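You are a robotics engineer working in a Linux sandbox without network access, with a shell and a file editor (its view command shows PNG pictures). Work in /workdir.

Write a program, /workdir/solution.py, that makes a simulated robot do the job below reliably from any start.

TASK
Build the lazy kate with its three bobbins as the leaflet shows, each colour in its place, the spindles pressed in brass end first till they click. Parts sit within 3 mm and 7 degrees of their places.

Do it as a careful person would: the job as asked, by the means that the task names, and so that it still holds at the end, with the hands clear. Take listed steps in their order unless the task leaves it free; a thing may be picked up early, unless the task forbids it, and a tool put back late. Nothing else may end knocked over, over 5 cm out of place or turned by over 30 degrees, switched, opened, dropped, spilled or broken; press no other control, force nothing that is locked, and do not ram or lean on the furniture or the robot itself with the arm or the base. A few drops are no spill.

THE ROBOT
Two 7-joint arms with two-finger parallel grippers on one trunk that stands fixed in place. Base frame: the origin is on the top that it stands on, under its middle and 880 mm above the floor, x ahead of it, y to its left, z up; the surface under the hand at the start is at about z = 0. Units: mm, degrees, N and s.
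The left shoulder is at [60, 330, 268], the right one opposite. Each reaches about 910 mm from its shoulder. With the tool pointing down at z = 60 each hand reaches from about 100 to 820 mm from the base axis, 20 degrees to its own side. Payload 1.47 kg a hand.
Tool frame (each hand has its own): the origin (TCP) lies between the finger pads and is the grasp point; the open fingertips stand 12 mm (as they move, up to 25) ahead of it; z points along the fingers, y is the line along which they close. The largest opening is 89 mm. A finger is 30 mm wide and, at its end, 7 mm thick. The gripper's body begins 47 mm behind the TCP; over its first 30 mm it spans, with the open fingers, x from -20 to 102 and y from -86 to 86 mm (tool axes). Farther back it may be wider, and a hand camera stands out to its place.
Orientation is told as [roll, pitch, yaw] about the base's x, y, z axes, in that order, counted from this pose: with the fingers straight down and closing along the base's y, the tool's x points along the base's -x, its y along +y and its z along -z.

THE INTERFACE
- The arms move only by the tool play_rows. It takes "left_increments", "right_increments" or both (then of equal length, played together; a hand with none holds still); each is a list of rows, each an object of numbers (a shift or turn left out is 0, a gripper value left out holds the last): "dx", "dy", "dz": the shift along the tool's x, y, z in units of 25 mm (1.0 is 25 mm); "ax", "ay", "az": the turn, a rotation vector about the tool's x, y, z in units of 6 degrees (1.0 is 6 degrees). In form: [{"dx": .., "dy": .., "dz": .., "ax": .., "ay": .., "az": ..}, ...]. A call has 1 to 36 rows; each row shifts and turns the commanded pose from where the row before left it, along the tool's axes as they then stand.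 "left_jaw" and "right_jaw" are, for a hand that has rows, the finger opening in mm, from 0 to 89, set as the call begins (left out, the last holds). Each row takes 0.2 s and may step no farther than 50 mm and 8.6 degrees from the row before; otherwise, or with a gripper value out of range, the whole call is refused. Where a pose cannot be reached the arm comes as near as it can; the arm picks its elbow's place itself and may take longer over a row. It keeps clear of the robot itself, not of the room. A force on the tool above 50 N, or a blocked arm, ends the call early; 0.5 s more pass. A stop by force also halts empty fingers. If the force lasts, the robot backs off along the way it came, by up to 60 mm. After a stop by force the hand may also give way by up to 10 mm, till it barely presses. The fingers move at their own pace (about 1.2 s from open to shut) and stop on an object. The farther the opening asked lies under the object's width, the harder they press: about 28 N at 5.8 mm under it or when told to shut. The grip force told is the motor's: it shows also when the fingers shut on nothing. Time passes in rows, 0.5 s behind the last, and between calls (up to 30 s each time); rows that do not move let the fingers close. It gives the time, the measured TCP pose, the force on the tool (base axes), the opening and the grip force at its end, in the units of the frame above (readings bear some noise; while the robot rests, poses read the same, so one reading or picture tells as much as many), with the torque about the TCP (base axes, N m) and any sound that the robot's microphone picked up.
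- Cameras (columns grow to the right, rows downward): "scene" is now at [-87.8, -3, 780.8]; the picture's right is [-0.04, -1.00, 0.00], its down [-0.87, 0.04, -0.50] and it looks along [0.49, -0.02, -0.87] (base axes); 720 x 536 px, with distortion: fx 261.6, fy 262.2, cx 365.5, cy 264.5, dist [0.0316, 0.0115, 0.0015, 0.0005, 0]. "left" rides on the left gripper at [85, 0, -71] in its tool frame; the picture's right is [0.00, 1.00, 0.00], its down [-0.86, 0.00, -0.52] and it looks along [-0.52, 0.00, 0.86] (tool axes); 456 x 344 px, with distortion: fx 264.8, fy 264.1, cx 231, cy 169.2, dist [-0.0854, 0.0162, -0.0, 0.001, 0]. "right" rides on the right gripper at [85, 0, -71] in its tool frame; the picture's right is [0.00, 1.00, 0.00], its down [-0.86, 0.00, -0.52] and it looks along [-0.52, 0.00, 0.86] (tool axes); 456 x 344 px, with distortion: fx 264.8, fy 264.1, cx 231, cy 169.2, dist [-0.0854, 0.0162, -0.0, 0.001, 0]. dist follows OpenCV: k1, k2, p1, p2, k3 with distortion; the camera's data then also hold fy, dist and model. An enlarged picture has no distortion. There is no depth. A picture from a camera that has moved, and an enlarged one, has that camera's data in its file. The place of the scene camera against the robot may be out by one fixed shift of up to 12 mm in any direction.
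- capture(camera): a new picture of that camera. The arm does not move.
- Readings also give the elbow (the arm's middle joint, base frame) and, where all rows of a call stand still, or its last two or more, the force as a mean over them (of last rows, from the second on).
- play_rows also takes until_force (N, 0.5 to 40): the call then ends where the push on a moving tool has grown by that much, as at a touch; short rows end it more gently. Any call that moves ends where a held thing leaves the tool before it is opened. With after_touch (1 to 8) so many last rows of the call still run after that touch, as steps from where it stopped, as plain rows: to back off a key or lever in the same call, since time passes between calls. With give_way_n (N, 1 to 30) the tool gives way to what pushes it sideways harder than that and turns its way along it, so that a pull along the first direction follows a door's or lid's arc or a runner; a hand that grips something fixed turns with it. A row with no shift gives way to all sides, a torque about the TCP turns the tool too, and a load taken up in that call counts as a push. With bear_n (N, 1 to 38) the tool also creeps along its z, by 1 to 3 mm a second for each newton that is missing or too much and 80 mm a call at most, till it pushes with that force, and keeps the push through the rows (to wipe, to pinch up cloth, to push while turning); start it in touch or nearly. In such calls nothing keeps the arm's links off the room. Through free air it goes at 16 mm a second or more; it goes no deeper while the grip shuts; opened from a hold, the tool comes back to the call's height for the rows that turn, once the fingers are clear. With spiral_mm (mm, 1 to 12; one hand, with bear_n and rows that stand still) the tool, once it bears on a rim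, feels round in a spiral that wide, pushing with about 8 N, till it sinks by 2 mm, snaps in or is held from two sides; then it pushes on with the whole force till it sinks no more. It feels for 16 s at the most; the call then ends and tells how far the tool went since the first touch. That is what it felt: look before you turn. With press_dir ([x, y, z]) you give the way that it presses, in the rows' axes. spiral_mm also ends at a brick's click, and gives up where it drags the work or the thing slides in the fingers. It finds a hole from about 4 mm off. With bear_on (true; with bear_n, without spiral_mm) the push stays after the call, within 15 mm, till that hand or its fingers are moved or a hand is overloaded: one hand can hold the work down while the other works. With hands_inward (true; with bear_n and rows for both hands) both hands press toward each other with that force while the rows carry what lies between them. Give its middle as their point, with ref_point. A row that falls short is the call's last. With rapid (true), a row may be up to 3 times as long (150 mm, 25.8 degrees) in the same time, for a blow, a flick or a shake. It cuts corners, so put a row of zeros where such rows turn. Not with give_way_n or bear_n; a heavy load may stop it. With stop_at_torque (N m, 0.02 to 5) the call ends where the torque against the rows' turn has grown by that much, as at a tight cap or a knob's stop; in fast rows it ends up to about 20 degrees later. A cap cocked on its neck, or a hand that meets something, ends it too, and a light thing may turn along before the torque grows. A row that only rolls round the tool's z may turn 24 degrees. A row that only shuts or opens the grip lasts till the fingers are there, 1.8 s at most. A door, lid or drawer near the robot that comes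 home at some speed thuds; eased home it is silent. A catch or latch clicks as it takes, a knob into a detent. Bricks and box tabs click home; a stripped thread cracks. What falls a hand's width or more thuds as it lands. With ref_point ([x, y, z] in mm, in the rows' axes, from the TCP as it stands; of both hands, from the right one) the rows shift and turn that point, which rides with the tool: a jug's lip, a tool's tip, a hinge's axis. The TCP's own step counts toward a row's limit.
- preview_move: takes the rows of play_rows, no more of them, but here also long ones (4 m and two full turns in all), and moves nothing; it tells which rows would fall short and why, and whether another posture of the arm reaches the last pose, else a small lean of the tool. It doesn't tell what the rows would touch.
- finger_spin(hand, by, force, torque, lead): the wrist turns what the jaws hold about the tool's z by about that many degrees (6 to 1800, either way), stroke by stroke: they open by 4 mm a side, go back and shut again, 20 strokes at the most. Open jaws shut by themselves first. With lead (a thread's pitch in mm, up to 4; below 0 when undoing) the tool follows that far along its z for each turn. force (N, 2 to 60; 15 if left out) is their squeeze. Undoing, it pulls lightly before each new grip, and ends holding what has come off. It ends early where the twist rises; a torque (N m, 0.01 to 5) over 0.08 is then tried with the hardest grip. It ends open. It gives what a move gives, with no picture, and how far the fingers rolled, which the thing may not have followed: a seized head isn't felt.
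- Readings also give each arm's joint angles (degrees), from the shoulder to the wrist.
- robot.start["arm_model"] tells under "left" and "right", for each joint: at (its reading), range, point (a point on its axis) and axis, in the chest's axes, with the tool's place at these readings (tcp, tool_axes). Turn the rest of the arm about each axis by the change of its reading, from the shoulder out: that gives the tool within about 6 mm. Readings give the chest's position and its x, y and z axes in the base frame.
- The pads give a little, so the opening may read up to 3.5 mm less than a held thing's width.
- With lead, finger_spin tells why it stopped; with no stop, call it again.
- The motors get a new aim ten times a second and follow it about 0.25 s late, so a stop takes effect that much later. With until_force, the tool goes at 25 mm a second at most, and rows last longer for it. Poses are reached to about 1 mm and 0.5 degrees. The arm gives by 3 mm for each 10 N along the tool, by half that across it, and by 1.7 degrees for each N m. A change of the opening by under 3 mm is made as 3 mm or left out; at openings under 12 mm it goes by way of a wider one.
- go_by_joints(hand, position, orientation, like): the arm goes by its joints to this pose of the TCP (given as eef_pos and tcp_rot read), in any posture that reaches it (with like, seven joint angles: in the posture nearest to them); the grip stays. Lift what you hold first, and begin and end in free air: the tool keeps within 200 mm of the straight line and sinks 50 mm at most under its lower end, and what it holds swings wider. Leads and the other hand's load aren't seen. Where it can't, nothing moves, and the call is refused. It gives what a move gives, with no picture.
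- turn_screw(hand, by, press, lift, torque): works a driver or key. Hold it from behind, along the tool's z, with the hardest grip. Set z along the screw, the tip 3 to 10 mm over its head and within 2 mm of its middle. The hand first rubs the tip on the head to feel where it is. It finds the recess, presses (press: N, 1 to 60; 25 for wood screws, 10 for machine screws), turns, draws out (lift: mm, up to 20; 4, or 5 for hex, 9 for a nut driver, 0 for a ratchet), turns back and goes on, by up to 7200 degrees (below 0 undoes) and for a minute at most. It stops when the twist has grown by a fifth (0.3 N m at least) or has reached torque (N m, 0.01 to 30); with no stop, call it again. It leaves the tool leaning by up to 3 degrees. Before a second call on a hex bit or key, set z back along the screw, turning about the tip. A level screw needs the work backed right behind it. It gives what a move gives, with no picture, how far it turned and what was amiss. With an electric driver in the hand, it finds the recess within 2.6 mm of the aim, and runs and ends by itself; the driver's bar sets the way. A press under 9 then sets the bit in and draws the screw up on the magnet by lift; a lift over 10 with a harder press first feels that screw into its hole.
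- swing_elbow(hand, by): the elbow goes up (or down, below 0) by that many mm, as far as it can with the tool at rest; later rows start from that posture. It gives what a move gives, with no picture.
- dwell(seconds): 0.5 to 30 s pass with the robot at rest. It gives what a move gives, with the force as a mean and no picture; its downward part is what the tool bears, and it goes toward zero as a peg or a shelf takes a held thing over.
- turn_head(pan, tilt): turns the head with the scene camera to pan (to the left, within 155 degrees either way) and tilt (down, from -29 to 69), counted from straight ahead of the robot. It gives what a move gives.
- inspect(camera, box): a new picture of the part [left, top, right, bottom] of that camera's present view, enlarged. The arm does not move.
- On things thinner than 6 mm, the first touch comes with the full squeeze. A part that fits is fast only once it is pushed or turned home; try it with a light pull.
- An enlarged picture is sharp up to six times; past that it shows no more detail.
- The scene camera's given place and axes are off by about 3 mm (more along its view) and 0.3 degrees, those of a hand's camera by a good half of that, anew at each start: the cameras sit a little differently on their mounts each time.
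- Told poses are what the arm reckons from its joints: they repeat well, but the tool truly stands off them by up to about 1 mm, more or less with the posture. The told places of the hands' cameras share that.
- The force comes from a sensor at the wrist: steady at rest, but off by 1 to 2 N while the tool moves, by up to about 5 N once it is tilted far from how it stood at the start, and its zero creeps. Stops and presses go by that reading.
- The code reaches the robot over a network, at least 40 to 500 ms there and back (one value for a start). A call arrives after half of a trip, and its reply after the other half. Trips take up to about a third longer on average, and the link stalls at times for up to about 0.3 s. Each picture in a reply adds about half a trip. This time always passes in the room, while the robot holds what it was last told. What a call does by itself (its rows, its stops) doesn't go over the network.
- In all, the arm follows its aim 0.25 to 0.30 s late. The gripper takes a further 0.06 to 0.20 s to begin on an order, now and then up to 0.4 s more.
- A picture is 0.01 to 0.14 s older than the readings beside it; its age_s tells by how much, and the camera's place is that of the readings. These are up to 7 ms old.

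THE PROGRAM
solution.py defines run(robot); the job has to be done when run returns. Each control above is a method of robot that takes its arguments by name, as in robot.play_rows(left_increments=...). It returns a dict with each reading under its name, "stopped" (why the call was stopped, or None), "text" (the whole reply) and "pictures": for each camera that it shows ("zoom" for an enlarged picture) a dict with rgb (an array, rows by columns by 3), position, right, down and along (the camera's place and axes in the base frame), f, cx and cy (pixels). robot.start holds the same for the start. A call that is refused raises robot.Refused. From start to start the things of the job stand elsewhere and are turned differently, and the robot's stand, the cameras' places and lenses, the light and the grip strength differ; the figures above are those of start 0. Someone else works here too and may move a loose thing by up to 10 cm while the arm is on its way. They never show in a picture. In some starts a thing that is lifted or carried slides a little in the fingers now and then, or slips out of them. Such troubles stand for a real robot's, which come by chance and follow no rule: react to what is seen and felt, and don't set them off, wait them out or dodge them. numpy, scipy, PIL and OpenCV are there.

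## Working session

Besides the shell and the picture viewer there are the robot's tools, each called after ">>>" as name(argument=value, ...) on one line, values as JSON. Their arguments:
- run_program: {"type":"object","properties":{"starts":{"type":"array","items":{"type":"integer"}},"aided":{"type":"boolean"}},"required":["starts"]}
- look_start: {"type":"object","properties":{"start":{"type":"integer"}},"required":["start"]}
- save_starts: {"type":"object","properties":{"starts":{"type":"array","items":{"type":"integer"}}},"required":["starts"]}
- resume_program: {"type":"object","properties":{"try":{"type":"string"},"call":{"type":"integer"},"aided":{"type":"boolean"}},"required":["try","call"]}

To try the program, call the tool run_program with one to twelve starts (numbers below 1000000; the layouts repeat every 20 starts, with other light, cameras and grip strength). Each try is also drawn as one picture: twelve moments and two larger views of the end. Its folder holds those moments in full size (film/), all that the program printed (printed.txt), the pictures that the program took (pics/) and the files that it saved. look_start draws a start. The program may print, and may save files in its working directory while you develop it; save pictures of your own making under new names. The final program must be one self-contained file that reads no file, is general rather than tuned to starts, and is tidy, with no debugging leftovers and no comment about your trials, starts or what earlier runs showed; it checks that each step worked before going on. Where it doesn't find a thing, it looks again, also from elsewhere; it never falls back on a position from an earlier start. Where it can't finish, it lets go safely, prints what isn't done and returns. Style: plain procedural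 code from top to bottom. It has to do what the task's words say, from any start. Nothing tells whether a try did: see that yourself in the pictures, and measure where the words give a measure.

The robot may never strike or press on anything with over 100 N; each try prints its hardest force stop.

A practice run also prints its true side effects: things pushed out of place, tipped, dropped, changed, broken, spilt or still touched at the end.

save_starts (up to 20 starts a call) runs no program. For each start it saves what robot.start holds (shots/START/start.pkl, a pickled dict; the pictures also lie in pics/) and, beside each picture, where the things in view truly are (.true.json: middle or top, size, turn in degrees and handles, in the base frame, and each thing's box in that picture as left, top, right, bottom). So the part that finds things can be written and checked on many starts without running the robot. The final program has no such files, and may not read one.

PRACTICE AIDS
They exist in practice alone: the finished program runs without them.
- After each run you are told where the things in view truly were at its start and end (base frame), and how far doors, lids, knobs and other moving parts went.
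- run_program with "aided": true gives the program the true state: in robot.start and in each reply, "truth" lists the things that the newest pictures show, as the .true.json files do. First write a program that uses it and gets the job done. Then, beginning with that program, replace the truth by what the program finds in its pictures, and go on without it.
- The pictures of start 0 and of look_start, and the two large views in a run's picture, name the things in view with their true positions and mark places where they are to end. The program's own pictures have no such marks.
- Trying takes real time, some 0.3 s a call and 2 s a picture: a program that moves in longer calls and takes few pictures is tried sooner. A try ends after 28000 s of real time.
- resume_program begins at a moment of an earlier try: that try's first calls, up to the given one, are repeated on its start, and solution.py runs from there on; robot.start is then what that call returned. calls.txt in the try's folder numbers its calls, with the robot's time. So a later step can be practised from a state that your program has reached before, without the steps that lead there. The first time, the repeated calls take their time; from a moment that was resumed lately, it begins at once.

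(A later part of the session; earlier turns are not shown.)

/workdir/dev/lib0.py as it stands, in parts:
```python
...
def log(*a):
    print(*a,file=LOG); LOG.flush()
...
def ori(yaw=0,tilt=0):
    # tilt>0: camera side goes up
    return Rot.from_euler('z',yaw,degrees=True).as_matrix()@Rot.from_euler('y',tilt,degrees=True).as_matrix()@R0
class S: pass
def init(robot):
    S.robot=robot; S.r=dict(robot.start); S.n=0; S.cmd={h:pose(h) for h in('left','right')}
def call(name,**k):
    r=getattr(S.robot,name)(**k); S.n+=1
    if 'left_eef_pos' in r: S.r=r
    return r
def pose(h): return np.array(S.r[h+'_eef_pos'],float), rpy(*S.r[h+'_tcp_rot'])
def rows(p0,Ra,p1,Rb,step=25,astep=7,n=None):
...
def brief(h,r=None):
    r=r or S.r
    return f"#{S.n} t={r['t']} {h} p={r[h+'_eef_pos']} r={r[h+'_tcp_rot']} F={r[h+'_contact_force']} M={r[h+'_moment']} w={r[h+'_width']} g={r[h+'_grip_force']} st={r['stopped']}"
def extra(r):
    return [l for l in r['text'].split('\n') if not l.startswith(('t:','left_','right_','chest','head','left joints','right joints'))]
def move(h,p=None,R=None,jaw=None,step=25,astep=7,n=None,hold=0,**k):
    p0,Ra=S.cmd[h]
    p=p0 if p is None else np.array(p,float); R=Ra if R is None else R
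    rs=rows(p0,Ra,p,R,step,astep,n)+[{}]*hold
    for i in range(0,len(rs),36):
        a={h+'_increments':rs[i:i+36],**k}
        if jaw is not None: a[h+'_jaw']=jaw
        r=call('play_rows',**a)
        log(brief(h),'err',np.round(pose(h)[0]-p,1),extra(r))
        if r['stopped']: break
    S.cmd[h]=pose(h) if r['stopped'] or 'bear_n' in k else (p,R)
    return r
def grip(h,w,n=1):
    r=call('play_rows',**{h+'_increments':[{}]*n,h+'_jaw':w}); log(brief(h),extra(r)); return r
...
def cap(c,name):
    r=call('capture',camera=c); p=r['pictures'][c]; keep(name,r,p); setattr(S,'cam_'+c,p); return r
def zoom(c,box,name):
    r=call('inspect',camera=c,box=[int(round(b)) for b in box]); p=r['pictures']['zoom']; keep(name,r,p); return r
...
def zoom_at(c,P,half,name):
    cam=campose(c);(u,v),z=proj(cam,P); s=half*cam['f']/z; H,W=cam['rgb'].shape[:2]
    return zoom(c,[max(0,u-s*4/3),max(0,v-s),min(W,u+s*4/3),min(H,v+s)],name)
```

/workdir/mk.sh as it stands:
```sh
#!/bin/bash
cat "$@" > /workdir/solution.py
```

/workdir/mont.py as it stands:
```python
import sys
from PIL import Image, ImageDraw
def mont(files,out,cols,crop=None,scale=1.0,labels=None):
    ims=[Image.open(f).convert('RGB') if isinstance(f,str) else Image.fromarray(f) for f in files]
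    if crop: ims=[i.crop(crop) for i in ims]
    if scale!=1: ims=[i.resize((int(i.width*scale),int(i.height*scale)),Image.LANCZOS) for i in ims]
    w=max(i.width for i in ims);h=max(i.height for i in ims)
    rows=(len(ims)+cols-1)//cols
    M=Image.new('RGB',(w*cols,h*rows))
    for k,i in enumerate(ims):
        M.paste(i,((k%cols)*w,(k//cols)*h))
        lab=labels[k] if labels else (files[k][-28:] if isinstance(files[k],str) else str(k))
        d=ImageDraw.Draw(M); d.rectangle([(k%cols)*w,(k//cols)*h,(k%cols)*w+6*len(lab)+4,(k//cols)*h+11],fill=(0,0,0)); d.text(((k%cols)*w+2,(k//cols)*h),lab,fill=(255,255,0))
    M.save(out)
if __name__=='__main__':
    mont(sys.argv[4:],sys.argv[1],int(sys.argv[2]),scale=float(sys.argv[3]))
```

```bash
cd /workdir/runs/007_start0; grep '^#' log.txt | sed -E 's/M=.*w=/w=/; s/ right//' | cut -c1-330; python3 ../../mont.py ../../m1.png 3 0.8 pre.png pre_z.png held.png held_end.png over_hole.png done.png held_scene.png done_scene.png
```

```text
#1 t=3.1 left p=[380.2, 399.6, 300.2] r=[-0.1, 0.0, 0.0] F=[0.0, 0.1, 0.2] w=88.8 g=0.0 st=None err [ 0.2 -0.4  0.2] []
#2 t=6.6 p=[434.9, -195.1, 239.6] r=[-0.2, -0.2, -89.8] F=[0.1, -0.1, 0.3] w=26.5 g=0.1 st=None err [-0.1 -0.1 -0.4] []
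#5 t=12.2 p=[435.3, -195.4, 139.8] r=[-0.2, -0.2, -89.7] F=[0.2, -0.6, 0.2] w=26.5 g=0.1 st=None err [ 0.3 -0.4 -0.2] []
#6 t=13.7 p=[435.4, -195.4, 139.9] r=[-0.2, -0.2, -89.7] F=[0.4, -0.6, 0.2] w=8.0 g=28.1 st=None []
#7 t=15.3 p=[434.6, -195.1, 175.1] r=[-0.1, 0.0, -89.8] F=[0.0, 0.1, -0.8] w=8.0 g=27.5 st=None err [-0.4 -0.1  0.1] []
#11 t=18.5 p=[434.8, -194.8, 300.2] r=[-0.1, -0.1, -89.8] F=[-0.1, -0.4, -1.1] w=8.0 g=27.7 st=None err [-0.2  0.2  0.2] []
#12 t=21.6 p=[264.1, 49.9, 299.9] r=[-0.1, -0.1, -89.8] F=[0.0, -0.2, -0.7] w=8.0 g=28.0 st=None err [-0.9 -0.1 -0.1] []
#13 t=23.6 p=[264.4, 49.8, 165.4] r=[-0.1, 0.0, -89.8] F=[-0.1, -0.1, -0.2] w=8.0 g=28.2 st=None err [-0.6 -0.2  0.4] []
#15 t=26.6 p=[264.9, 50.3, 147.0] r=[0.1, 0.1, -89.8] F=[0.8, 0.0, 0.5] w=8.0 g=27.9 st=stopped in row 9 (right hand): the force on the tool changed by as much as was asked; the commanded pose now lies on the row's line, as far along as the tool got err [-0.1  0.3 11. ] ["stopped in row 9 (right hand): the force on the tool chan
#16 t=27.9 p=[264.6, 49.3, 147.0] r=[0.0, 0.1, -89.8] F=[0.5, 0.4, 0.4] w=8.0 g=27.4 st=None err [-0.3 -1.   0. ] []
#17 t=31.5 p=[265.1, 51.2, 141.8] r=[0.0, 0.2, -89.8] F=[-0.9, -3.5, 14.1] w=8.0 g=27.6 st=None err [0.1 1.2 7.8] ['heard: snap']
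#18 t=32.8 p=[265.1, 51.2, 141.8] r=[0.1, 0.2, -89.8] F=[-0.3, -1.8, 12.9] w=8.0 g=28.3 st=None err [0.1 1.2 7.8] []
#19 t=34.6 p=[265.0, 51.0, 141.7] r=[0.0, 0.2, -89.8] F=[-0.2, -0.3, 0.0] w=25.5 g=0.1 st=None []
#20 t=36.6 p=[264.4, 49.0, 260.3] r=[0.1, 0.2, -89.8] F=[0.0, -0.1, 0.0] w=25.5 g=0.1 st=None err [-0.6 -1.   0.3] []
#21 t=40.1 p=[433.9, -241.1, 240.6] r=[0.0, -0.2, -90.2] F=[0.0, 0.0, 0.3] w=25.5 g=0.0 st=None err [-1.1 -1.1  0.6] []
#22 t=44.9 p=[433.4, -240.6, 140.8] r=[0.0, -0.3, -90.1] F=[0.0, -0.1, -0.2] w=25.5 g=0.1 st=None err [-1.6 -0.6  0.8] []
#23 t=46.4 p=[433.7, -240.6, 140.8] r=[0.2, -0.3, -90.2] F=[1.2, -0.1, 0.0] w=8.0 g=27.7 st=None []
#24 t=48.0 p=[433.4, -241.0, 176.0] r=[-0.1, -0.3, -90.2] F=[0.0, 0.0, -0.6] w=8.0 g=28.3 st=None err [-1.6 -1.   1. ] []
#25 t=49.8 p=[433.5, -240.6, 300.7] r=[-0.1, -0.3, -90.2] F=[0.4, 0.0, -0.6] w=8.0 g=27.9 st=None err [-1.5 -0.6  0.7] []
#26 t=52.7 p=[263.5, -35.9, 301.1] r=[0.0, -0.3, -90.1] F=[0.3, -0.1, -0.4] w=8.0 g=27.8 st=None err [-1.5 -0.9  1.1] []
#27 t=54.7 p=[263.9, -35.9, 166.3] r=[0.0, -0.2, -90.2] F=[0.2, -0.1, -0.2] w=8.0 g=27.4 st=None err [-1.9 -0.9  1.3] []
#28 t=57.2 p=[264.1, -35.4, 148.1] r=[0.4, 0.0, -90.2] F=[1.0, 0.8, 0.8] w=8.0 g=27.9 st=stopped in row 9 (right hand): the force on the tool changed by as much as was asked; the commanded pose now lies on the row's line, as far along as the tool got err [-1.7 -0.4 12.1] ["stopped in row 9 (right hand): the force on the tool cha
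#29 t=58.5 p=[264.3, -36.4, 148.2] r=[0.1, 0.2, -90.2] F=[1.4, 1.1, 0.0] w=8.0 g=27.8 st=None err [ 0.2 -1.   0.1] []
#30 t=62.3 p=[265.7, -34.1, 141.3] r=[-0.1, 0.3, -90.1] F=[-3.5, -1.2, 14.5] w=8.0 g=27.6 st=None err [-0.1  0.9  7.3] ['heard: snap']
#31 t=63.7 p=[265.7, -34.1, 141.3] r=[-0.1, 0.3, -90.1] F=[-3.5, -1.1, 14.5] w=8.0 g=28.5 st=None err [-0.1  0.9  7.3] []
#32 t=65.5 p=[265.5, -34.2, 141.2] r=[-0.1, 0.3, -90.1] F=[-0.4, -0.1, 0.3] w=25.5 g=0.0 st=None []
#33 t=67.4 p=[265.8, -35.9, 260.8] r=[0.0, -0.2, -90.1] F=[0.1, 0.0, 0.2] w=25.5 g=0.0 st=None err [ 0.8 -0.9  0.8] []
#34 t=70.8 p=[435.8, -285.9, 239.7] r=[-0.4, 0.0, -90.0] F=[-0.1, 0.1, 0.0] w=25.5 g=0.0 st=None err [ 0.8 -0.9 -0.3] []
#35 t=75.5 p=[434.7, -285.4, 138.8] r=[-0.4, -0.1, -90.0] F=[0.0, 0.0, 0.7] w=25.5 g=0.0 st=None err [-0.3 -0.4 -1.2] []
#36 t=77.1 p=[434.9, -285.5, 139.0] r=[-0.2, 0.0, -90.0] F=[0.5, 0.1, 0.7] w=8.0 g=28.1 st=None []
#37 t=78.6 p=[435.1, -285.4, 174.6] r=[-0.3, -0.1, -89.9] F=[0.0, 0.2, -0.1] w=8.0 g=27.7 st=None err [ 0.1 -0.4 -0.4] []
#38 t=80.4 p=[436.1, -285.2, 300.1] r=[-0.3, -0.1, -90.0] F=[0.1, 0.0, -0.6] w=8.0 g=27.5 st=None err [ 1.1 -0.2  0.1] []
#39 t=83.2 p=[265.3, -120.8, 300.5] r=[-0.3, -0.1, -89.9] F=[0.0, 0.1, -0.7] w=8.0 g=28.0 st=None err [ 0.3 -0.8  0.5] []
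#40 t=85.1 p=[266.3, -121.4, 165.9] r=[-0.3, 0.0, -90.0] F=[-0.5, 0.0, -0.3] w=8.0 g=28.0 st=None err [-0.3 -1.4  0.9] []
#41 t=86.7 p=[267.1, -121.3, 161.1] r=[-0.4, -0.2, -90.0] F=[-0.4, -0.9, 1.1] w=8.0 g=27.7 st=stopped in row 4 (right hand): the force on the tool changed by as much as was asked; the commanded pose now lies on the row's line, as far along as the tool got err [ 0.5 -1.3 25.1] ["stopped in row 4 (right hand): the force on the too
#42 t=88.1 p=[267.0, -120.9, 161.1] r=[-0.4, -0.1, -90.0] F=[-0.4, 0.0, 0.6] w=8.0 g=28.3 st=None err [-0.1  0.4  0. ] []
#43 t=94.5 p=[268.8, -116.9, 147.3] r=[-0.6, 0.5, -90.0] F=[0.1, 0.3, 1.0] w=7.5 g=27.5 st=stopped in row 28 (right hand): the force on the tool changed by as much as was asked; the commanded pose now lies on the row's line, as far along as the tool got err [ 2.2  3.1 13.3] ["stopped in row 28 (right hand): the force on the tool
#44 t=95.8 p=[268.7, -117.0, 147.3] r=[-0.5, 0.6, -90.0] F=[0.3, 0.4, 0.5] w=7.5 g=28.5 st=None err [-0.1 -0.1  0. ] []
#45 t=97.2 p=[268.7, -117.0, 147.5] r=[-0.5, 0.6, -90.0] F=[0.1, 0.3, 0.7] w=25.5 g=0.1 st=None []
#46 t=99.0 p=[264.0, -120.3, 259.8] r=[-0.4, 0.7, -90.0] F=[0.0, 0.2, 0.2] w=25.5 g=0.1 st=None err [-1.  -0.3 -0.2] []
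#47 t=102.3 p=[199.9, -35.4, 259.7] r=[0.0, -0.1, 0.1] F=[0.1, -0.4, 0.1] w=25.5 g=0.0 st=None err [-0.1 -0.4 -0.3] []
#49 t=105.9 p=[299.3, -300.5, 299.1] r=[0.2, -0.1, 0.0] F=[0.2, 0.4, 0.5] w=25.5 g=0.0 st=None err [-0.7 -0.5 -0.9] []
```

View /workdir/m1.png

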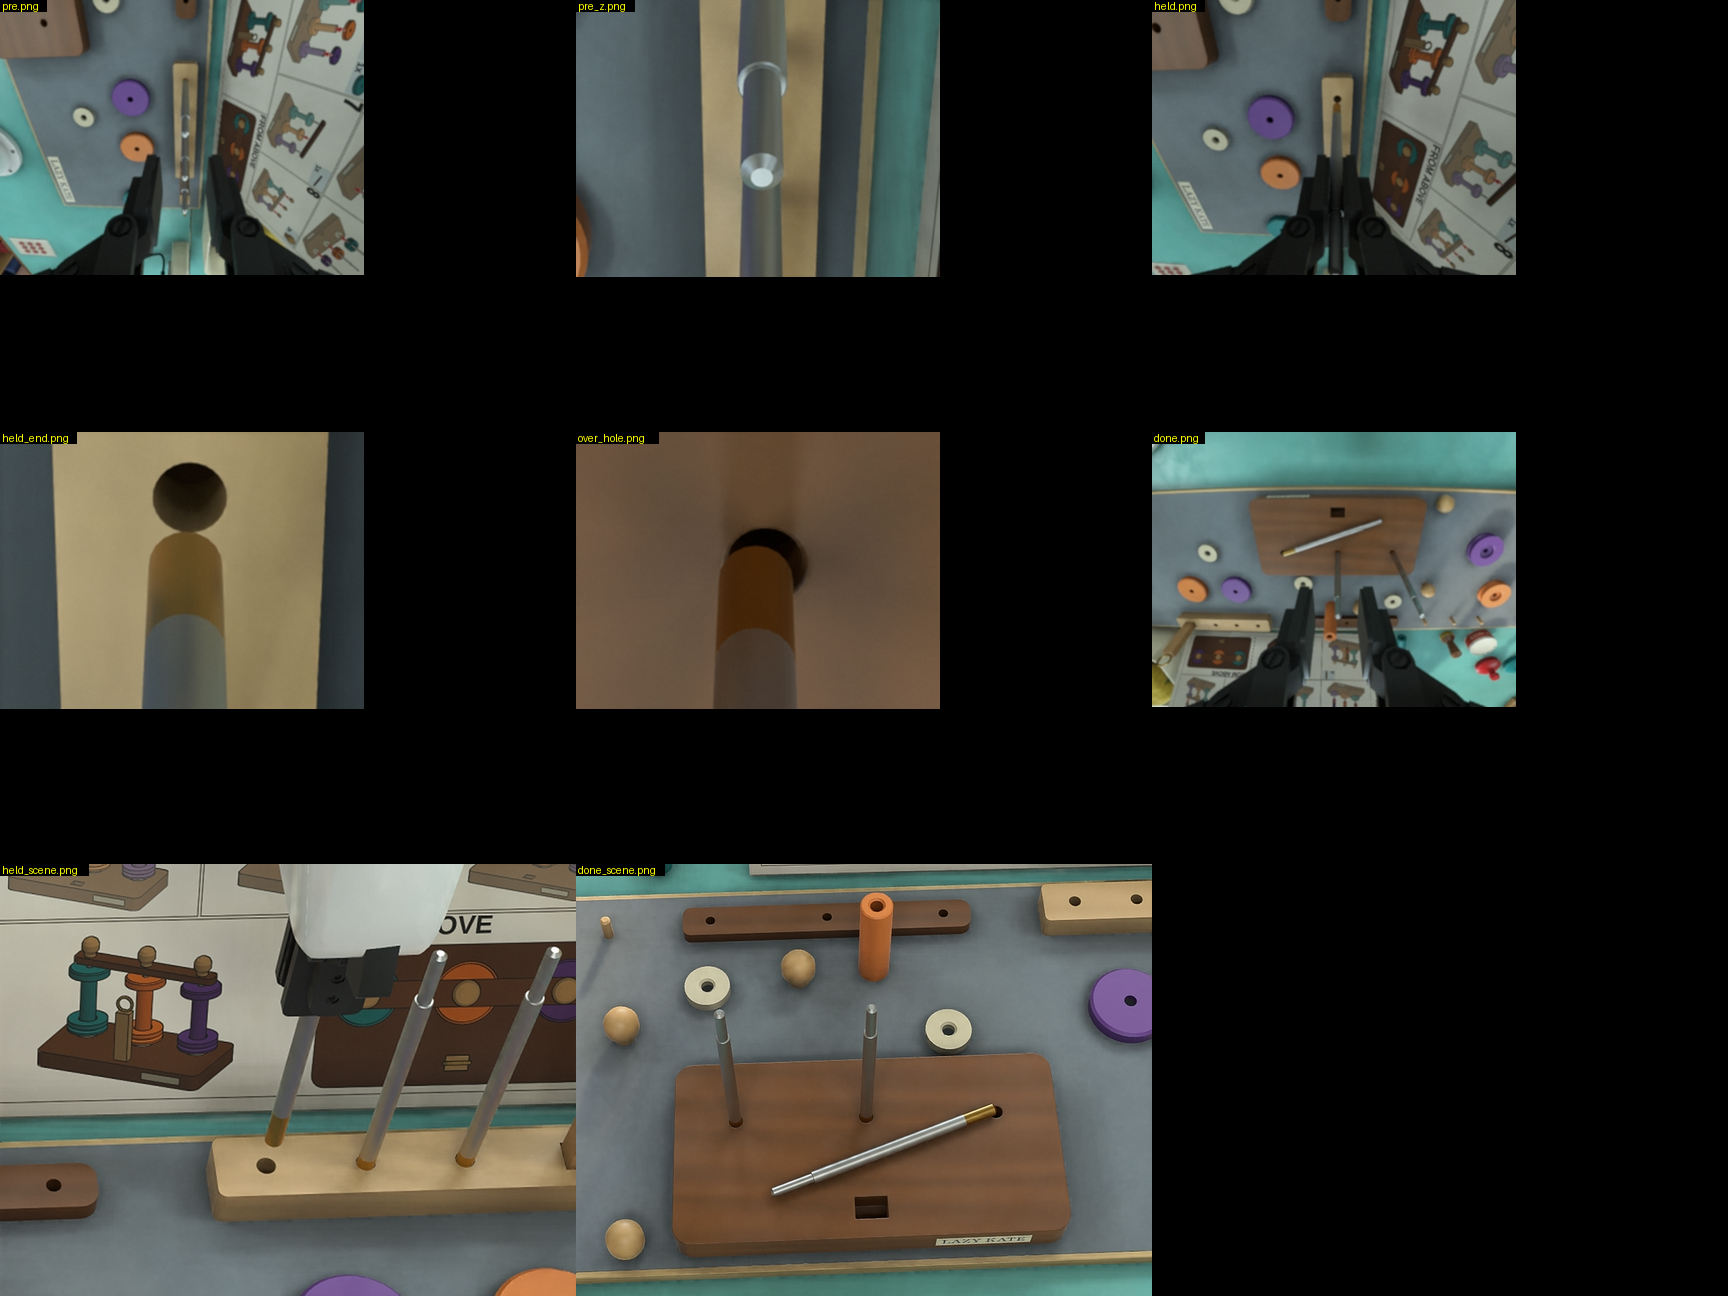

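```bash
cd /workdir; python3 - <<'E'
s=open('dev/lib0.py').read()
s=s.replace("""    p0,Ra=S.cmd[h]
""","""    p0,Ra=S.cmd[h] if k.pop('keep',False) else pose(h)
""")
s=s.replace("""st={r['stopped']}""","""st={(r['stopped'] or '')[:60][17:]}""")
s=s.replace("('t:','left_'","('stopped','t:','left_'")
s+='''
def fine(h,p,R):
    for i in range(5):
        move(h,p,R)
        if np.abs(pose(h)[0]-p)[:2].max()<0.45: break
def tipz(w): return 12-42.04+55*np.sqrt(1-((w/2-8.935)/55)**2)
'''
open('dev/lib0.py','w').write(s)
E
cat > dev/e4.py <<'E'
def run(robot):
    init(robot)
    park={'left':[380,400,300],'right':[380,-400,300]}
    move('left',park['left'])
    h='right'
    R=ori(-90)
    for i,(ys,yb) in enumerate([(-195,50),(-240,-35),(-285,-120)]):
        log('# spindle',i)
        move(h,[435,ys,240],R,jaw=26)
        fine(h,[435,ys,185],R)
        move(h,[435,ys,145],R,step=15,until_force=6)
        grip(h,0)
        move(h,[435,ys,305],R)
        move(h,[265,yb,305],R)
        fine(h,[265.3,yb,172],R)
        move(h,[265.3,yb,136],R,step=3,until_force=6)
        r=move(h,[265.3,yb,134],R,step=1,until_force=22,keep=True)
        grip(h,26)
        move(h,[265,yb,260],R)
    def job(h,name,p,yaw,w,top,ztip,yb,zseat,ztcp_min,push=0):
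        log('# job',name)
        R=ori(yaw); R2=ori(-55 if h=='right' else 55)
        z=ztip+tipz(w)
        move(h,[p[0],p[1],240],R,jaw=w+16)
        move(h,[p[0],p[1],top+40],R)
        move(h,[p[0],p[1],z],R,step=10,until_force=6)
        grip(h,w-8)
        move(h,[p[0],p[1],240],R)
        cap(h,name+'_held'); zoom(h,[231-90,250-90,231+90,250+45],name+'_heldz')
        below=z-12
        move(h,[265,yb,173+below+25],R2)
        fine(h,[265,yb,173+below+5],R2)
        move(h,[265,yb,max(ztcp_min,zseat+below-3)],R2,step=5,until_force=6)
        if push:
            move(h,[265,yb,zseat+below-12],R2,step=1,until_force=push,keep=True)
            move(h,hold=2)
        log('bottom at',pose(h)[0][2]-below)
        grip(h,w+10)
        move(h,[265,yb,240],R2)
    job('right','pad0',(276,-256),0,31,20,13.2,-120,38,131)
    job('right','pad1',(339,-96),0,31,20,13.2,-35,38,131)
    move('right',park['right'],ori(0))
    job('left','pad2',(381,72),0,31,20,13.2,50,38,131)
    job('left','pul0',(268,214),0,56,28,13.5,-120,46,131)
    job('left','pul1',(363,269),0,56,28,13.5,-35,46,131)
    job('left','pul2',(279,355),0,56,28,13.5,50,46,131)
    job('left','core0',(431,370),0,21.5,92,64,-120,57,0,18)
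    job('left','core1',(395,-47),0,21.5,92,64,-35,57,0,18)
    move('left',park['left'],ori(0))
    zoom_at('scene',[265,-35,100],130,'done_scene')
E
./mk.sh dev/lib0.py dev/e4.py
```

```text
(no output)
```

>>> run_program(starts=[0])

```text
start 0: the program ran to its end; ended at 319 s after 163 calls; force stops 0; side effects: none; picture: runs/008_start0/film.png
truly, at the start (base frame, mm): felt brake pad middle [381.0, 72.0, 16.0], turned 70.0 degrees; bobbin pulley middle [279.0, 355.0, 20.0], turned -90.0 degrees; bobbin core middle [534.0, 115.0, 10.0], turned -85.0 degrees; bobbin end disc middle [340.0, -440.0, 18.0], turned -105.0 degrees; spindle knob middle [347.0, 130.0, 26.0], turned 70.0 degrees; felt brake pad middle [276.0, -256.0, 16.0], turned 98.0 degrees; bobbin pulley middle [363.0, 269.0, 20.0], turned 88.0 degrees; bobbin core middle [395.0, -47.0, 52.0], turned -101.0 degrees; bobbin end disc middle [355.0, -313.0, 18.0], turned -90.0 degrees; spindle knob middle [191.0, 121.0, 26.0], turned -124.0 degrees; felt brake pad middle [339.0, -96.0, 16.0], turned -80.0 degrees; bobbin pulley middle [268.0, 214.0, 20.0], turned -171.0 degrees; bobbin core middle [431.0, 370.0, 52.0], turned 31.0 degrees; bobbin end disc middle [355.0, -225.0, 18.0], turned -90.0 degrees; spindle knob middle [389.0, 7.0, 26.0], turned -87.0 degrees; top bar middle [435.0, -15.0, 17.0], turned -90.0 degrees
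truly, at the end (base frame, mm): bobbin pulley middle [265.0, 51.0, 54.0], turned -34.0 degrees; bobbin core middle [534.0, 115.0, 10.0], turned -85.0 degrees; bobbin end disc middle [340.0, -440.0, 18.0], turned -105.0 degrees; spindle knob middle [347.0, 130.0, 26.0], turned 70.0 degrees; bobbin pulley middle [265.0, -35.0, 54.0], turned 143.0 degrees; bobbin core middle [266.0, -35.0, 97.0], turned -49.0 degrees; bobbin end disc middle [355.0, -313.0, 18.0], turned -90.0 degrees; spindle knob middle [191.0, 121.0, 26.0], turned -124.0 degrees; bobbin pulley middle [266.0, -120.0, 54.0], turned -113.0 degrees; bobbin core middle [266.0, -120.0, 97.0], turned 88.0 degrees; bobbin end disc middle [355.0, -225.0, 18.0], turned -90.0 degrees; spindle knob middle [389.0, 7.0, 26.0], turned -87.0 degrees; top bar middle [435.0, -15.0, 17.0], turned -90.0 degrees; yarn guide post middle [435.0, -340.0, 74.0], turned -90.0 degrees; steel spindle middle [265.0, 51.0, 100.0], turned -91.0 degrees; steel spindle middle [266.0, -34.0, 100.0], turned -91.0 degrees
```

```bash
cd /workdir/runs/008_start0; grep -E 'job|spindle|bottom|heard|st=.+ err|g=[12][0-9]\.[0-9] st= \[' log.txt | grep -E 'job|spindle|bottom|heard|hand|st= \[' | sed -E 's/M=.*w=/w=/; s/ right//; s/st=.*(err)/STOP \1/' | cut -c1-200; python3 ../../mont.py ../../m1.png 4 0.8 pad0_held.png pad0_heldz.png pul0_held.png pul0_heldz.png core0_held.png core0_heldz.png pad2_heldz.png; python3 -c "
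from PIL import Image
a=Image.open('/workdir/m1.png');b=Image.open('done_scene.png').resize((365,275));a.paste(b,(a.width-365,a.height-277));a.save('/workdir/m1.png')"
```

```text
# spindle 0
#6 t=12.7 p=[434.9, -195.3, 144.9] r=[0.2, -0.3, -89.7] F=[-0.1, 0.0, -0.1] w=8.0 g=27.8 st= []
#14 t=26.6 p=[265.3, 50.9, 152.5] r=[0.1, 0.1, -90.3] F=[0.1, 0.0, 0.3] w=8.0 g=28.2 STOP err [ 0.   0.9 16.5] []
#15 t=31.1 p=[265.4, 52.4, 141.3] r=[0.0, 0.2, -90.0] F=[-3.1, -2.0, 14.7] w=8.0 g=27.9 STOP err [0.1 2.4 7.3] ['heard: snap']
# spindle 1
#22 t=44.5 p=[435.0, -240.0, 145.5] r=[0.3, -0.2, -90.0] F=[-0.3, -0.1, -0.1] w=8.0 g=27.7 st= []
#30 t=57.8 p=[265.3, -34.7, 152.6] r=[0.3, 0.1, -90.0] F=[-0.8, 0.5, 0.2] w=8.0 g=27.6 STOP err [ 0.   0.3 16.6] []
#31 t=62.4 p=[265.6, -32.6, 141.3] r=[-0.1, 0.0, -89.9] F=[-4.5, -0.5, 15.5] w=8.0 g=27.9 STOP err [0.3 2.4 7.3] ['heard: snap']
# spindle 2
#37 t=74.6 p=[435.3, -285.4, 145.3] r=[0.1, 0.1, -90.0] F=[-0.1, 0.1, 0.6] w=8.0 g=28.4 st= []
#42 t=85.1 p=[265.6, -118.8, 152.5] r=[0.2, 0.0, -89.9] F=[-0.1, 0.3, 0.8] w=8.0 g=28.1 STOP err [ 0.3  1.2 16.5] []
#43 t=89.6 p=[266.2, -119.2, 140.4] r=[-0.3, 0.3, -90.3] F=[-6.6, 0.1, 15.3] w=8.0 g=27.8 STOP err [0.9 0.8 6.4] ['heard: snap']
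# job pad0
#49 t=102.7 p=[276.2, -256.0, 38.7] r=[0.1, 0.2, -0.2] F=[-0.1, 0.2, 0.4] w=28.5 g=17.7 st= []
bottom at 106.13321676751139
# job pad1
#61 t=124.7 p=[339.2, -95.6, 37.7] r=[0.0, -0.3, -0.1] F=[-0.3, 0.1, 0.2] w=28.5 g=17.3 st= []
bottom at 106.83321676751137
# job pad2
#75 t=153.0 left p=[380.7, 71.1, 37.0] r=[0.0, 0.0, -0.1] F=[-0.4, -0.2, 0.3] w=27.5 g=16.2 st= []
#85 t=166.0 left p=[265.2, 49.6, 173.5] r=[0.0, 0.1, 54.9] F=[-0.5, 0.3, 0.9] w=27.5 g=16.3 STOP err [ 0.2 -0.4 42.5] []
bottom at 147.73321676751138
# job pul0
#91 t=177.6 left p=[268.1, 213.6, 35.3] r=[0.0, 0.1, 0.3] F=[-0.2, -0.1, 0.2] w=55.2 g=27.5 st= []
#97 t=189.6 left p=[265.6, -119.7, 131.7] r=[0.1, 0.3, 55.4] F=[-0.3, 0.0, 0.5] w=55.2 g=27.2 STOP err [0.6 0.3 0.7] []
bottom at 108.65002253344161
# job pul1
#103 t=203.4 left p=[362.8, 268.8, 35.1] r=[0.2, 0.0, -0.4] F=[-0.2, -0.2, 0.4] w=56.0 g=27.4 st= []
#112 t=218.2 left p=[265.1, -34.9, 131.5] r=[0.0, 0.1, 55.4] F=[-0.2, 0.0, 0.7] w=56.0 g=27.1 STOP err [0.1 0.1 0.5] []
bottom at 108.45002253344163
# job pul2
#118 t=231.6 left p=[279.6, 355.3, 35.8] r=[0.1, -0.2, -0.3] F=[0.1, -0.3, 0.4] w=56.0 g=27.6 st= []
bottom at 108.55002253344162
# job core0
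#134 t=260.2 left p=[431.0, 369.5, 88.1] r=[0.0, -0.3, -0.3] F=[0.0, 0.1, 0.2] w=21.2 g=27.7 st= []
#141 t=276.2 left p=[265.0, -119.7, 133.0] r=[-0.4, 0.0, 54.8] F=[-0.2, 0.3, 0.7] w=21.2 g=27.3 STOP err [0.  0.3 2.1] []
#142 t=279.1 left p=[265.3, -120.0, 132.9] r=[-0.1, 0.0, 55.3] F=[-0.3, 0.8, 1.0] w=21.2 g=27.0 STOP err [ 0.3  0.  11. ] []
bottom at 55.96995565764932
# job core1
#149 t=292.4 left p=[395.0, -47.4, 89.5] r=[0.3, -0.1, 0.1] F=[-0.1, -0.1, 0.2] w=21.5 g=27.7 st= []
#157 t=306.6 left p=[265.5, -34.8, 134.4] r=[0.0, -0.2, 55.0] F=[-0.2, 0.5, 0.9] w=21.5 g=27.2 STOP err [0.5 0.2 3.5] []
#158 t=309.4 left p=[265.5, -34.8, 133.5] r=[-0.1, 0.0, 55.1] F=[-0.6, 0.7, 0.6] w=21.2 g=27.0 STOP err [ 0.5  0.2 11.6] []
bottom at 56.56995565764932
```

View /workdir/m1.png

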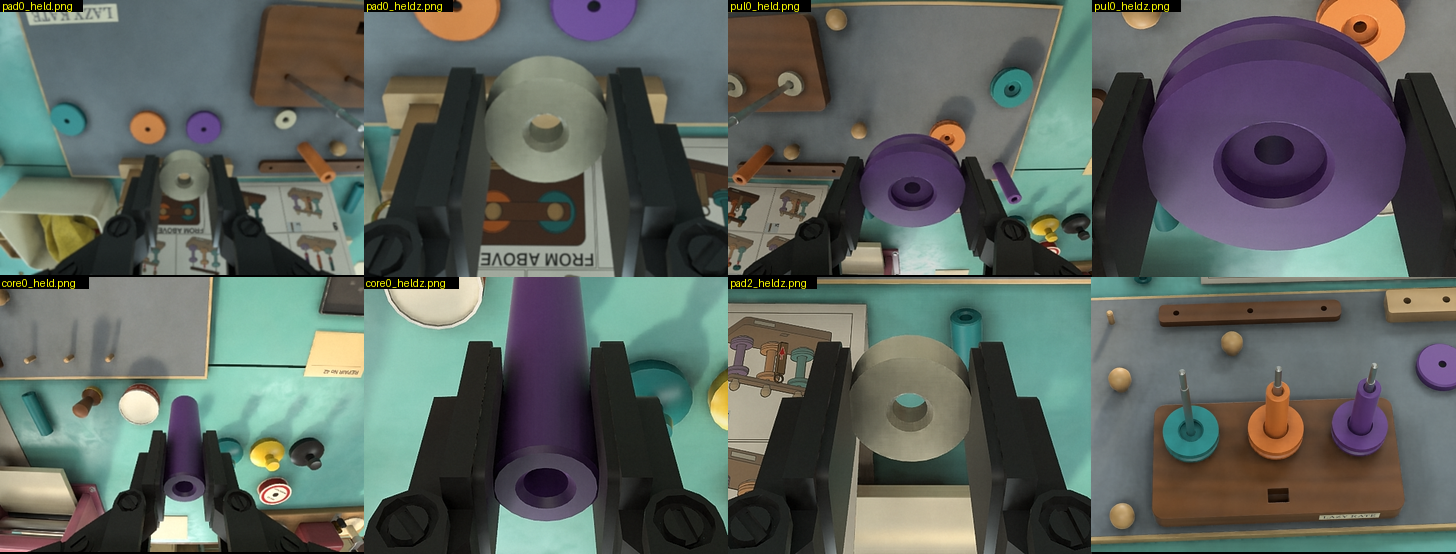

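```bash
cd /workdir; cat > dev/e5.py <<'E'
def run(robot):
    init(robot)
    park={'left':[380,400,300],'right':[380,-400,300]}
    h='left'
    log('# job lying')
    R=ori(5,-20)
    d=np.array([np.cos(np.radians(5)),np.sin(np.radians(5)),0])
    g=np.array([534,115,10.5])-28*d
    p=g-R[:,2]*19
    p[2]=1.5+25*np.cos(np.radians(20))+15*np.sin(np.radians(20))
    move(h,p-R[:,2]*150,R,jaw=36)
    cap(h,'ly0')
    move(h,p-R[:,2]*40,R)
    move(h,p,R,step=8,until_force=6)
    zoom_at('scene',p+[0,0,50],120,'ly_scene')
    grip(h,10)
    off=pose(h)[1].T@(np.array([534,115,10.5])-pose(h)[0])
    move(h,p-R[:,2]*180,R)
    cap(h,'ly1')
    move(h,[380,230,260],ori(60,0))
    R2=ori(130,70)
    p0,Ra=pose(h)
    q=np.array([330,230,52.])-R2@off
    r=call('preview_move',left_increments=rows(p0,Ra,q+[0,0,100],R2,n=1)); log(r['text'])
    move(h,q+[0,0,100],R2)
    log(S.r['text'])
    move(h,q+[0,0,10],R2)
    move(h,q+[0,0,-5],R2,step=3,until_force=3)
    cap(h,'ly2')
    zoom_at('scene',q+[-50,50,20],170,'ly_scene2')
    grip(h,40)
    move(h,pose(h)[0]-R2[:,2]*60,R2)
    move(h,pose(h)[0]+[0,0,120],R2)
    move(h,[330,230,260],ori(60,0))
    def job(h,name,p,yaw,w,top,ztip,yb,zseat,push=0,yaw2=None,xb=265.5):
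        log('# job',name)
        R=ori(yaw); R2=ori(yaw2 if yaw2 is not None else -55 if h=='right' else 55)
        z=ztip+tipz(w)
        move(h,[p[0],p[1],240],R,jaw=w+16)
        move(h,[p[0],p[1],top+40],R)
        move(h,[p[0],p[1],z],R,step=10,until_force=6)
        grip(h,w-8)
        move(h,[p[0],p[1],240],R)
        cap(h,name+'_held'); zoom(h,[231-90,250-100,231+90,250+35],name+'_heldz')
        below=z-12
        move(h,[xb,yb,178+below+25],R2)
        fine(h,[xb,yb,178+below+5],R2)
        move(h,[xb,yb,zseat+below-3],R2,step=5,until_force=6)
        log('bottom at',pose(h)[0][2]-below)
        if push:
            move(h,[xb,yb,zseat+below-12],R2,step=1,until_force=push,keep=True)
            move(h,hold=2)
        log('bottom at',pose(h)[0][2]-below)
        grip(h,w+10)
        move(h,[265,yb,260],R2)
    job('left','core2',(330,230),0,21.5,92,64,50.5,57)
    move('left',park['left'],ori(0))
    job('right','disc0',(355,-225),0,56,23,13.5,-119.5,130,14)
    job('right','disc1',(355,-313),0,56,23,13.5,-34.5,130,14)
    job('right','disc2',(340,-440),-20,56,23,13.5,50.5,130,14)
    move('right',[220,-35,250],ori(0,-20)); cap('right','v1'); zoom_at('right',[265,-35,155],35,'v1z')
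    job('right','bar',(435,-15),-90,24,22,13.5,-34.5,143,14,-90)
    job('right','knob0',(389,7),0,24,39,14,-119.5,153,20)
    move('right',park['right'],ori(0))
    job('left','knob1',(347,130),0,24,39,14,-34.5,153,20)
    job('left','knob2',(191,121),90,24,39,14,50.5,153,20)
    move('left',park['left'],ori(0))
    h='right';R=ori(0)
    log('# job post')
    move(h,[435,-340,260],R,jaw=42)
    move(h,[435,-340,170],R)
    cap(h,'post0')
    move(h,[435,-340,92],R,step=10,until_force=6)
    grip(h,10)
    zoom_at('scene',[435,-340,100],90,'post_scene')
    move(h,[435,-340,290],R)
    cap(h,'post1')
    move(h,[203,-300,290],R)
    move(h,[203,-34.5,290],R)
    fine(h,[203.5,-34.5,122],R)
    zoom_at(h,[203,-35,38],25,'post2')
    move(h,[203.5,-34.5,85],R,step=3,until_force=6)
    move(h,[203.5,-34.5,80],R,step=1,until_force=20,keep=True)
    grip(h,40)
    move(h,[203,-34.5,290],R,until_force=6)
    move('right',park['right'],ori(0))
    zoom_at('scene',[265,-35,100],130,'done_scene')
E
./mk.sh dev/lib0.py dev/e5.py
```

```text
(no output)
```

>>> resume_program(try="runs/008_start0", call=162)

```text
start 0: the program crashed; ended at 328 s after 4 calls; force stops 0; side effects: none; picture: runs/009_start0/film.png
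truly, at the start (base frame, mm): felt brake pad middle [381.0, 72.0, 16.0], turned 70.0 degrees; bobbin pulley middle [279.0, 355.0, 20.0], turned -90.0 degrees; bobbin core middle [534.0, 115.0, 10.0], turned -85.0 degrees; bobbin end disc middle [340.0, -440.0, 18.0], turned -105.0 degrees; spindle knob middle [347.0, 130.0, 26.0], turned 70.0 degrees; felt brake pad middle [276.0, -256.0, 16.0], turned 98.0 degrees; bobbin pulley middle [363.0, 269.0, 20.0], turned 88.0 degrees; bobbin core middle [395.0, -47.0, 52.0], turned -101.0 degrees; bobbin end disc middle [355.0, -313.0, 18.0], turned -90.0 degrees; spindle knob middle [191.0, 121.0, 26.0], turned -124.0 degrees; felt brake pad middle [339.0, -96.0, 16.0], turned -80.0 degrees; bobbin pulley middle [268.0, 214.0, 20.0], turned -171.0 degrees; bobbin core middle [431.0, 370.0, 52.0], turned 31.0 degrees; bobbin end disc middle [355.0, -225.0, 18.0], turned -90.0 degrees; spindle knob middle [389.0, 7.0, 26.0], turned -87.0 degrees; top bar middle [435.0, -15.0, 17.0], turned -90.0 degrees
truly, at the end (base frame, mm): bobbin pulley middle [265.0, 51.0, 54.0], turned -34.0 degrees; bobbin core middle [534.0, 115.0, 10.0], turned -85.0 degrees; bobbin end disc middle [340.0, -440.0, 18.0], turned -105.0 degrees; spindle knob middle [347.0, 130.0, 26.0], turned 70.0 degrees; bobbin pulley middle [265.0, -35.0, 54.0], turned 143.0 degrees; bobbin core middle [266.0, -35.0, 97.0], turned -49.0 degrees; bobbin end disc middle [355.0, -313.0, 18.0], turned -90.0 degrees; spindle knob middle [191.0, 121.0, 26.0], turned -124.0 degrees; bobbin pulley middle [266.0, -120.0, 54.0], turned -113.0 degrees; bobbin core middle [266.0, -120.0, 97.0], turned 88.0 degrees; bobbin end disc middle [355.0, -225.0, 18.0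], turned -90.0 degrees; spindle knob middle [389.0, 7.0, 26.0], turned -87.0 degrees; top bar middle [435.0, -15.0, 17.0], turned -90.0 degrees; yarn guide post middle [435.0, -340.0, 74.0], turned -90.0 degrees; steel spindle middle [265.0, 51.0, 100.0], turned -91.0 degrees; steel spindle middle [266.0, -34.0, 100.0], turned -91.0 degrees
Traceback (most recent call last):
  File "solution.py", line 90, in run
    zoom_at('scene',p+[0,0,50],120,'ly_scene')
    ~~~~~~~^^^^^^^^^^^^^^^^^^^^^^^^^^^^^^^^^^^
  File "solution.py", line 68, in zoom_at
    cam=campose(c);(u,v),z=proj(cam,P); s=half*cam['f']/z; H,W=cam['rgb'].shape[:2]
  File "solution.py", line 57, in campose
    s=S.robot.start['pictures'][c]
      ~~~~~~~~~~~~~~~~~~~~~~~~~^^^
KeyError: 'scene'
```

```bash
cd /workdir; python3 - <<'E'
s=open('dev/lib0.py').read()
s=s.replace("for h in('left','right')}","""for h in('left','right')}
    S.start=dict(robot.start); S.start['pictures']=dict(S.start.get('pictures') or {})
    for c in ('scene','left','right'):
        if c not in S.start['pictures']: S.start['pictures'][c]=robot.capture(camera=c)['pictures'][c]""")
s=s.replace("S.robot.start","S.start")
open('dev/lib0.py','w').write(s)
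E
./mk.sh dev/lib0.py dev/e5.py
```

```text
(no output)
```

>>> resume_program(try="runs/008_start0", call=162)

```text
start 0: the program ran to its end; ended at 630 s after 170 calls; force stops 0; side effects: none; picture: runs/010_start0/film.png
truly, at the start (base frame, mm): felt brake pad middle [381.0, 72.0, 16.0], turned 70.0 degrees; bobbin pulley middle [279.0, 355.0, 20.0], turned -90.0 degrees; bobbin core middle [534.0, 115.0, 10.0], turned -85.0 degrees; bobbin end disc middle [340.0, -440.0, 18.0], turned -105.0 degrees; spindle knob middle [347.0, 130.0, 26.0], turned 70.0 degrees; felt brake pad middle [276.0, -256.0, 16.0], turned 98.0 degrees; bobbin pulley middle [363.0, 269.0, 20.0], turned 88.0 degrees; bobbin core middle [395.0, -47.0, 52.0], turned -101.0 degrees; bobbin end disc middle [355.0, -313.0, 18.0], turned -90.0 degrees; spindle knob middle [191.0, 121.0, 26.0], turned -124.0 degrees; felt brake pad middle [339.0, -96.0, 16.0], turned -80.0 degrees; bobbin pulley middle [268.0, 214.0, 20.0], turned -171.0 degrees; bobbin core middle [431.0, 370.0, 52.0], turned 31.0 degrees; bobbin end disc middle [355.0, -225.0, 18.0], turned -90.0 degrees; spindle knob middle [389.0, 7.0, 26.0], turned -87.0 degrees; top bar middle [435.0, -15.0, 17.0], turned -90.0 degrees
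truly, at the end (base frame, mm): bobbin pulley middle [265.0, 51.0, 54.0], turned -34.0 degrees; bobbin core middle [286.0, 170.0, 22.0], turned 65.0 degrees; bobbin end disc middle [266.0, 50.0, 67.0], turned -139.0 degrees; spindle knob middle [266.0, -34.0, 174.0], turned 124.0 degrees; bobbin pulley middle [265.0, -35.0, 54.0], turned 143.0 degrees; bobbin core middle [266.0, -35.0, 97.0], turned -49.0 degrees; bobbin end disc middle [265.0, -35.0, 137.0], turned -145.0 degrees; spindle knob middle [266.0, 51.0, 174.0], turned -149.0 degrees; bobbin pulley middle [266.0, -120.0, 54.0], turned -113.0 degrees; bobbin core middle [266.0, -120.0, 97.0], turned 88.0 degrees; bobbin end disc middle [266.0, -119.0, 137.0], turned -145.0 degrees; spindle knob middle [266.0, -119.0, 174.0], turned -142.0 degrees; top bar middle [266.0, -35.0, 155.0], turned -90.0 degrees; yarn guide post middle [202.0, -35.0, 80.0], turned -90.0 degrees; steel spindle middle [265.0, 51.0, 100.0], turned -91.0 degrees; paste pot middle [510.0, 300.0, 15.0], turned -90.0 degrees
```

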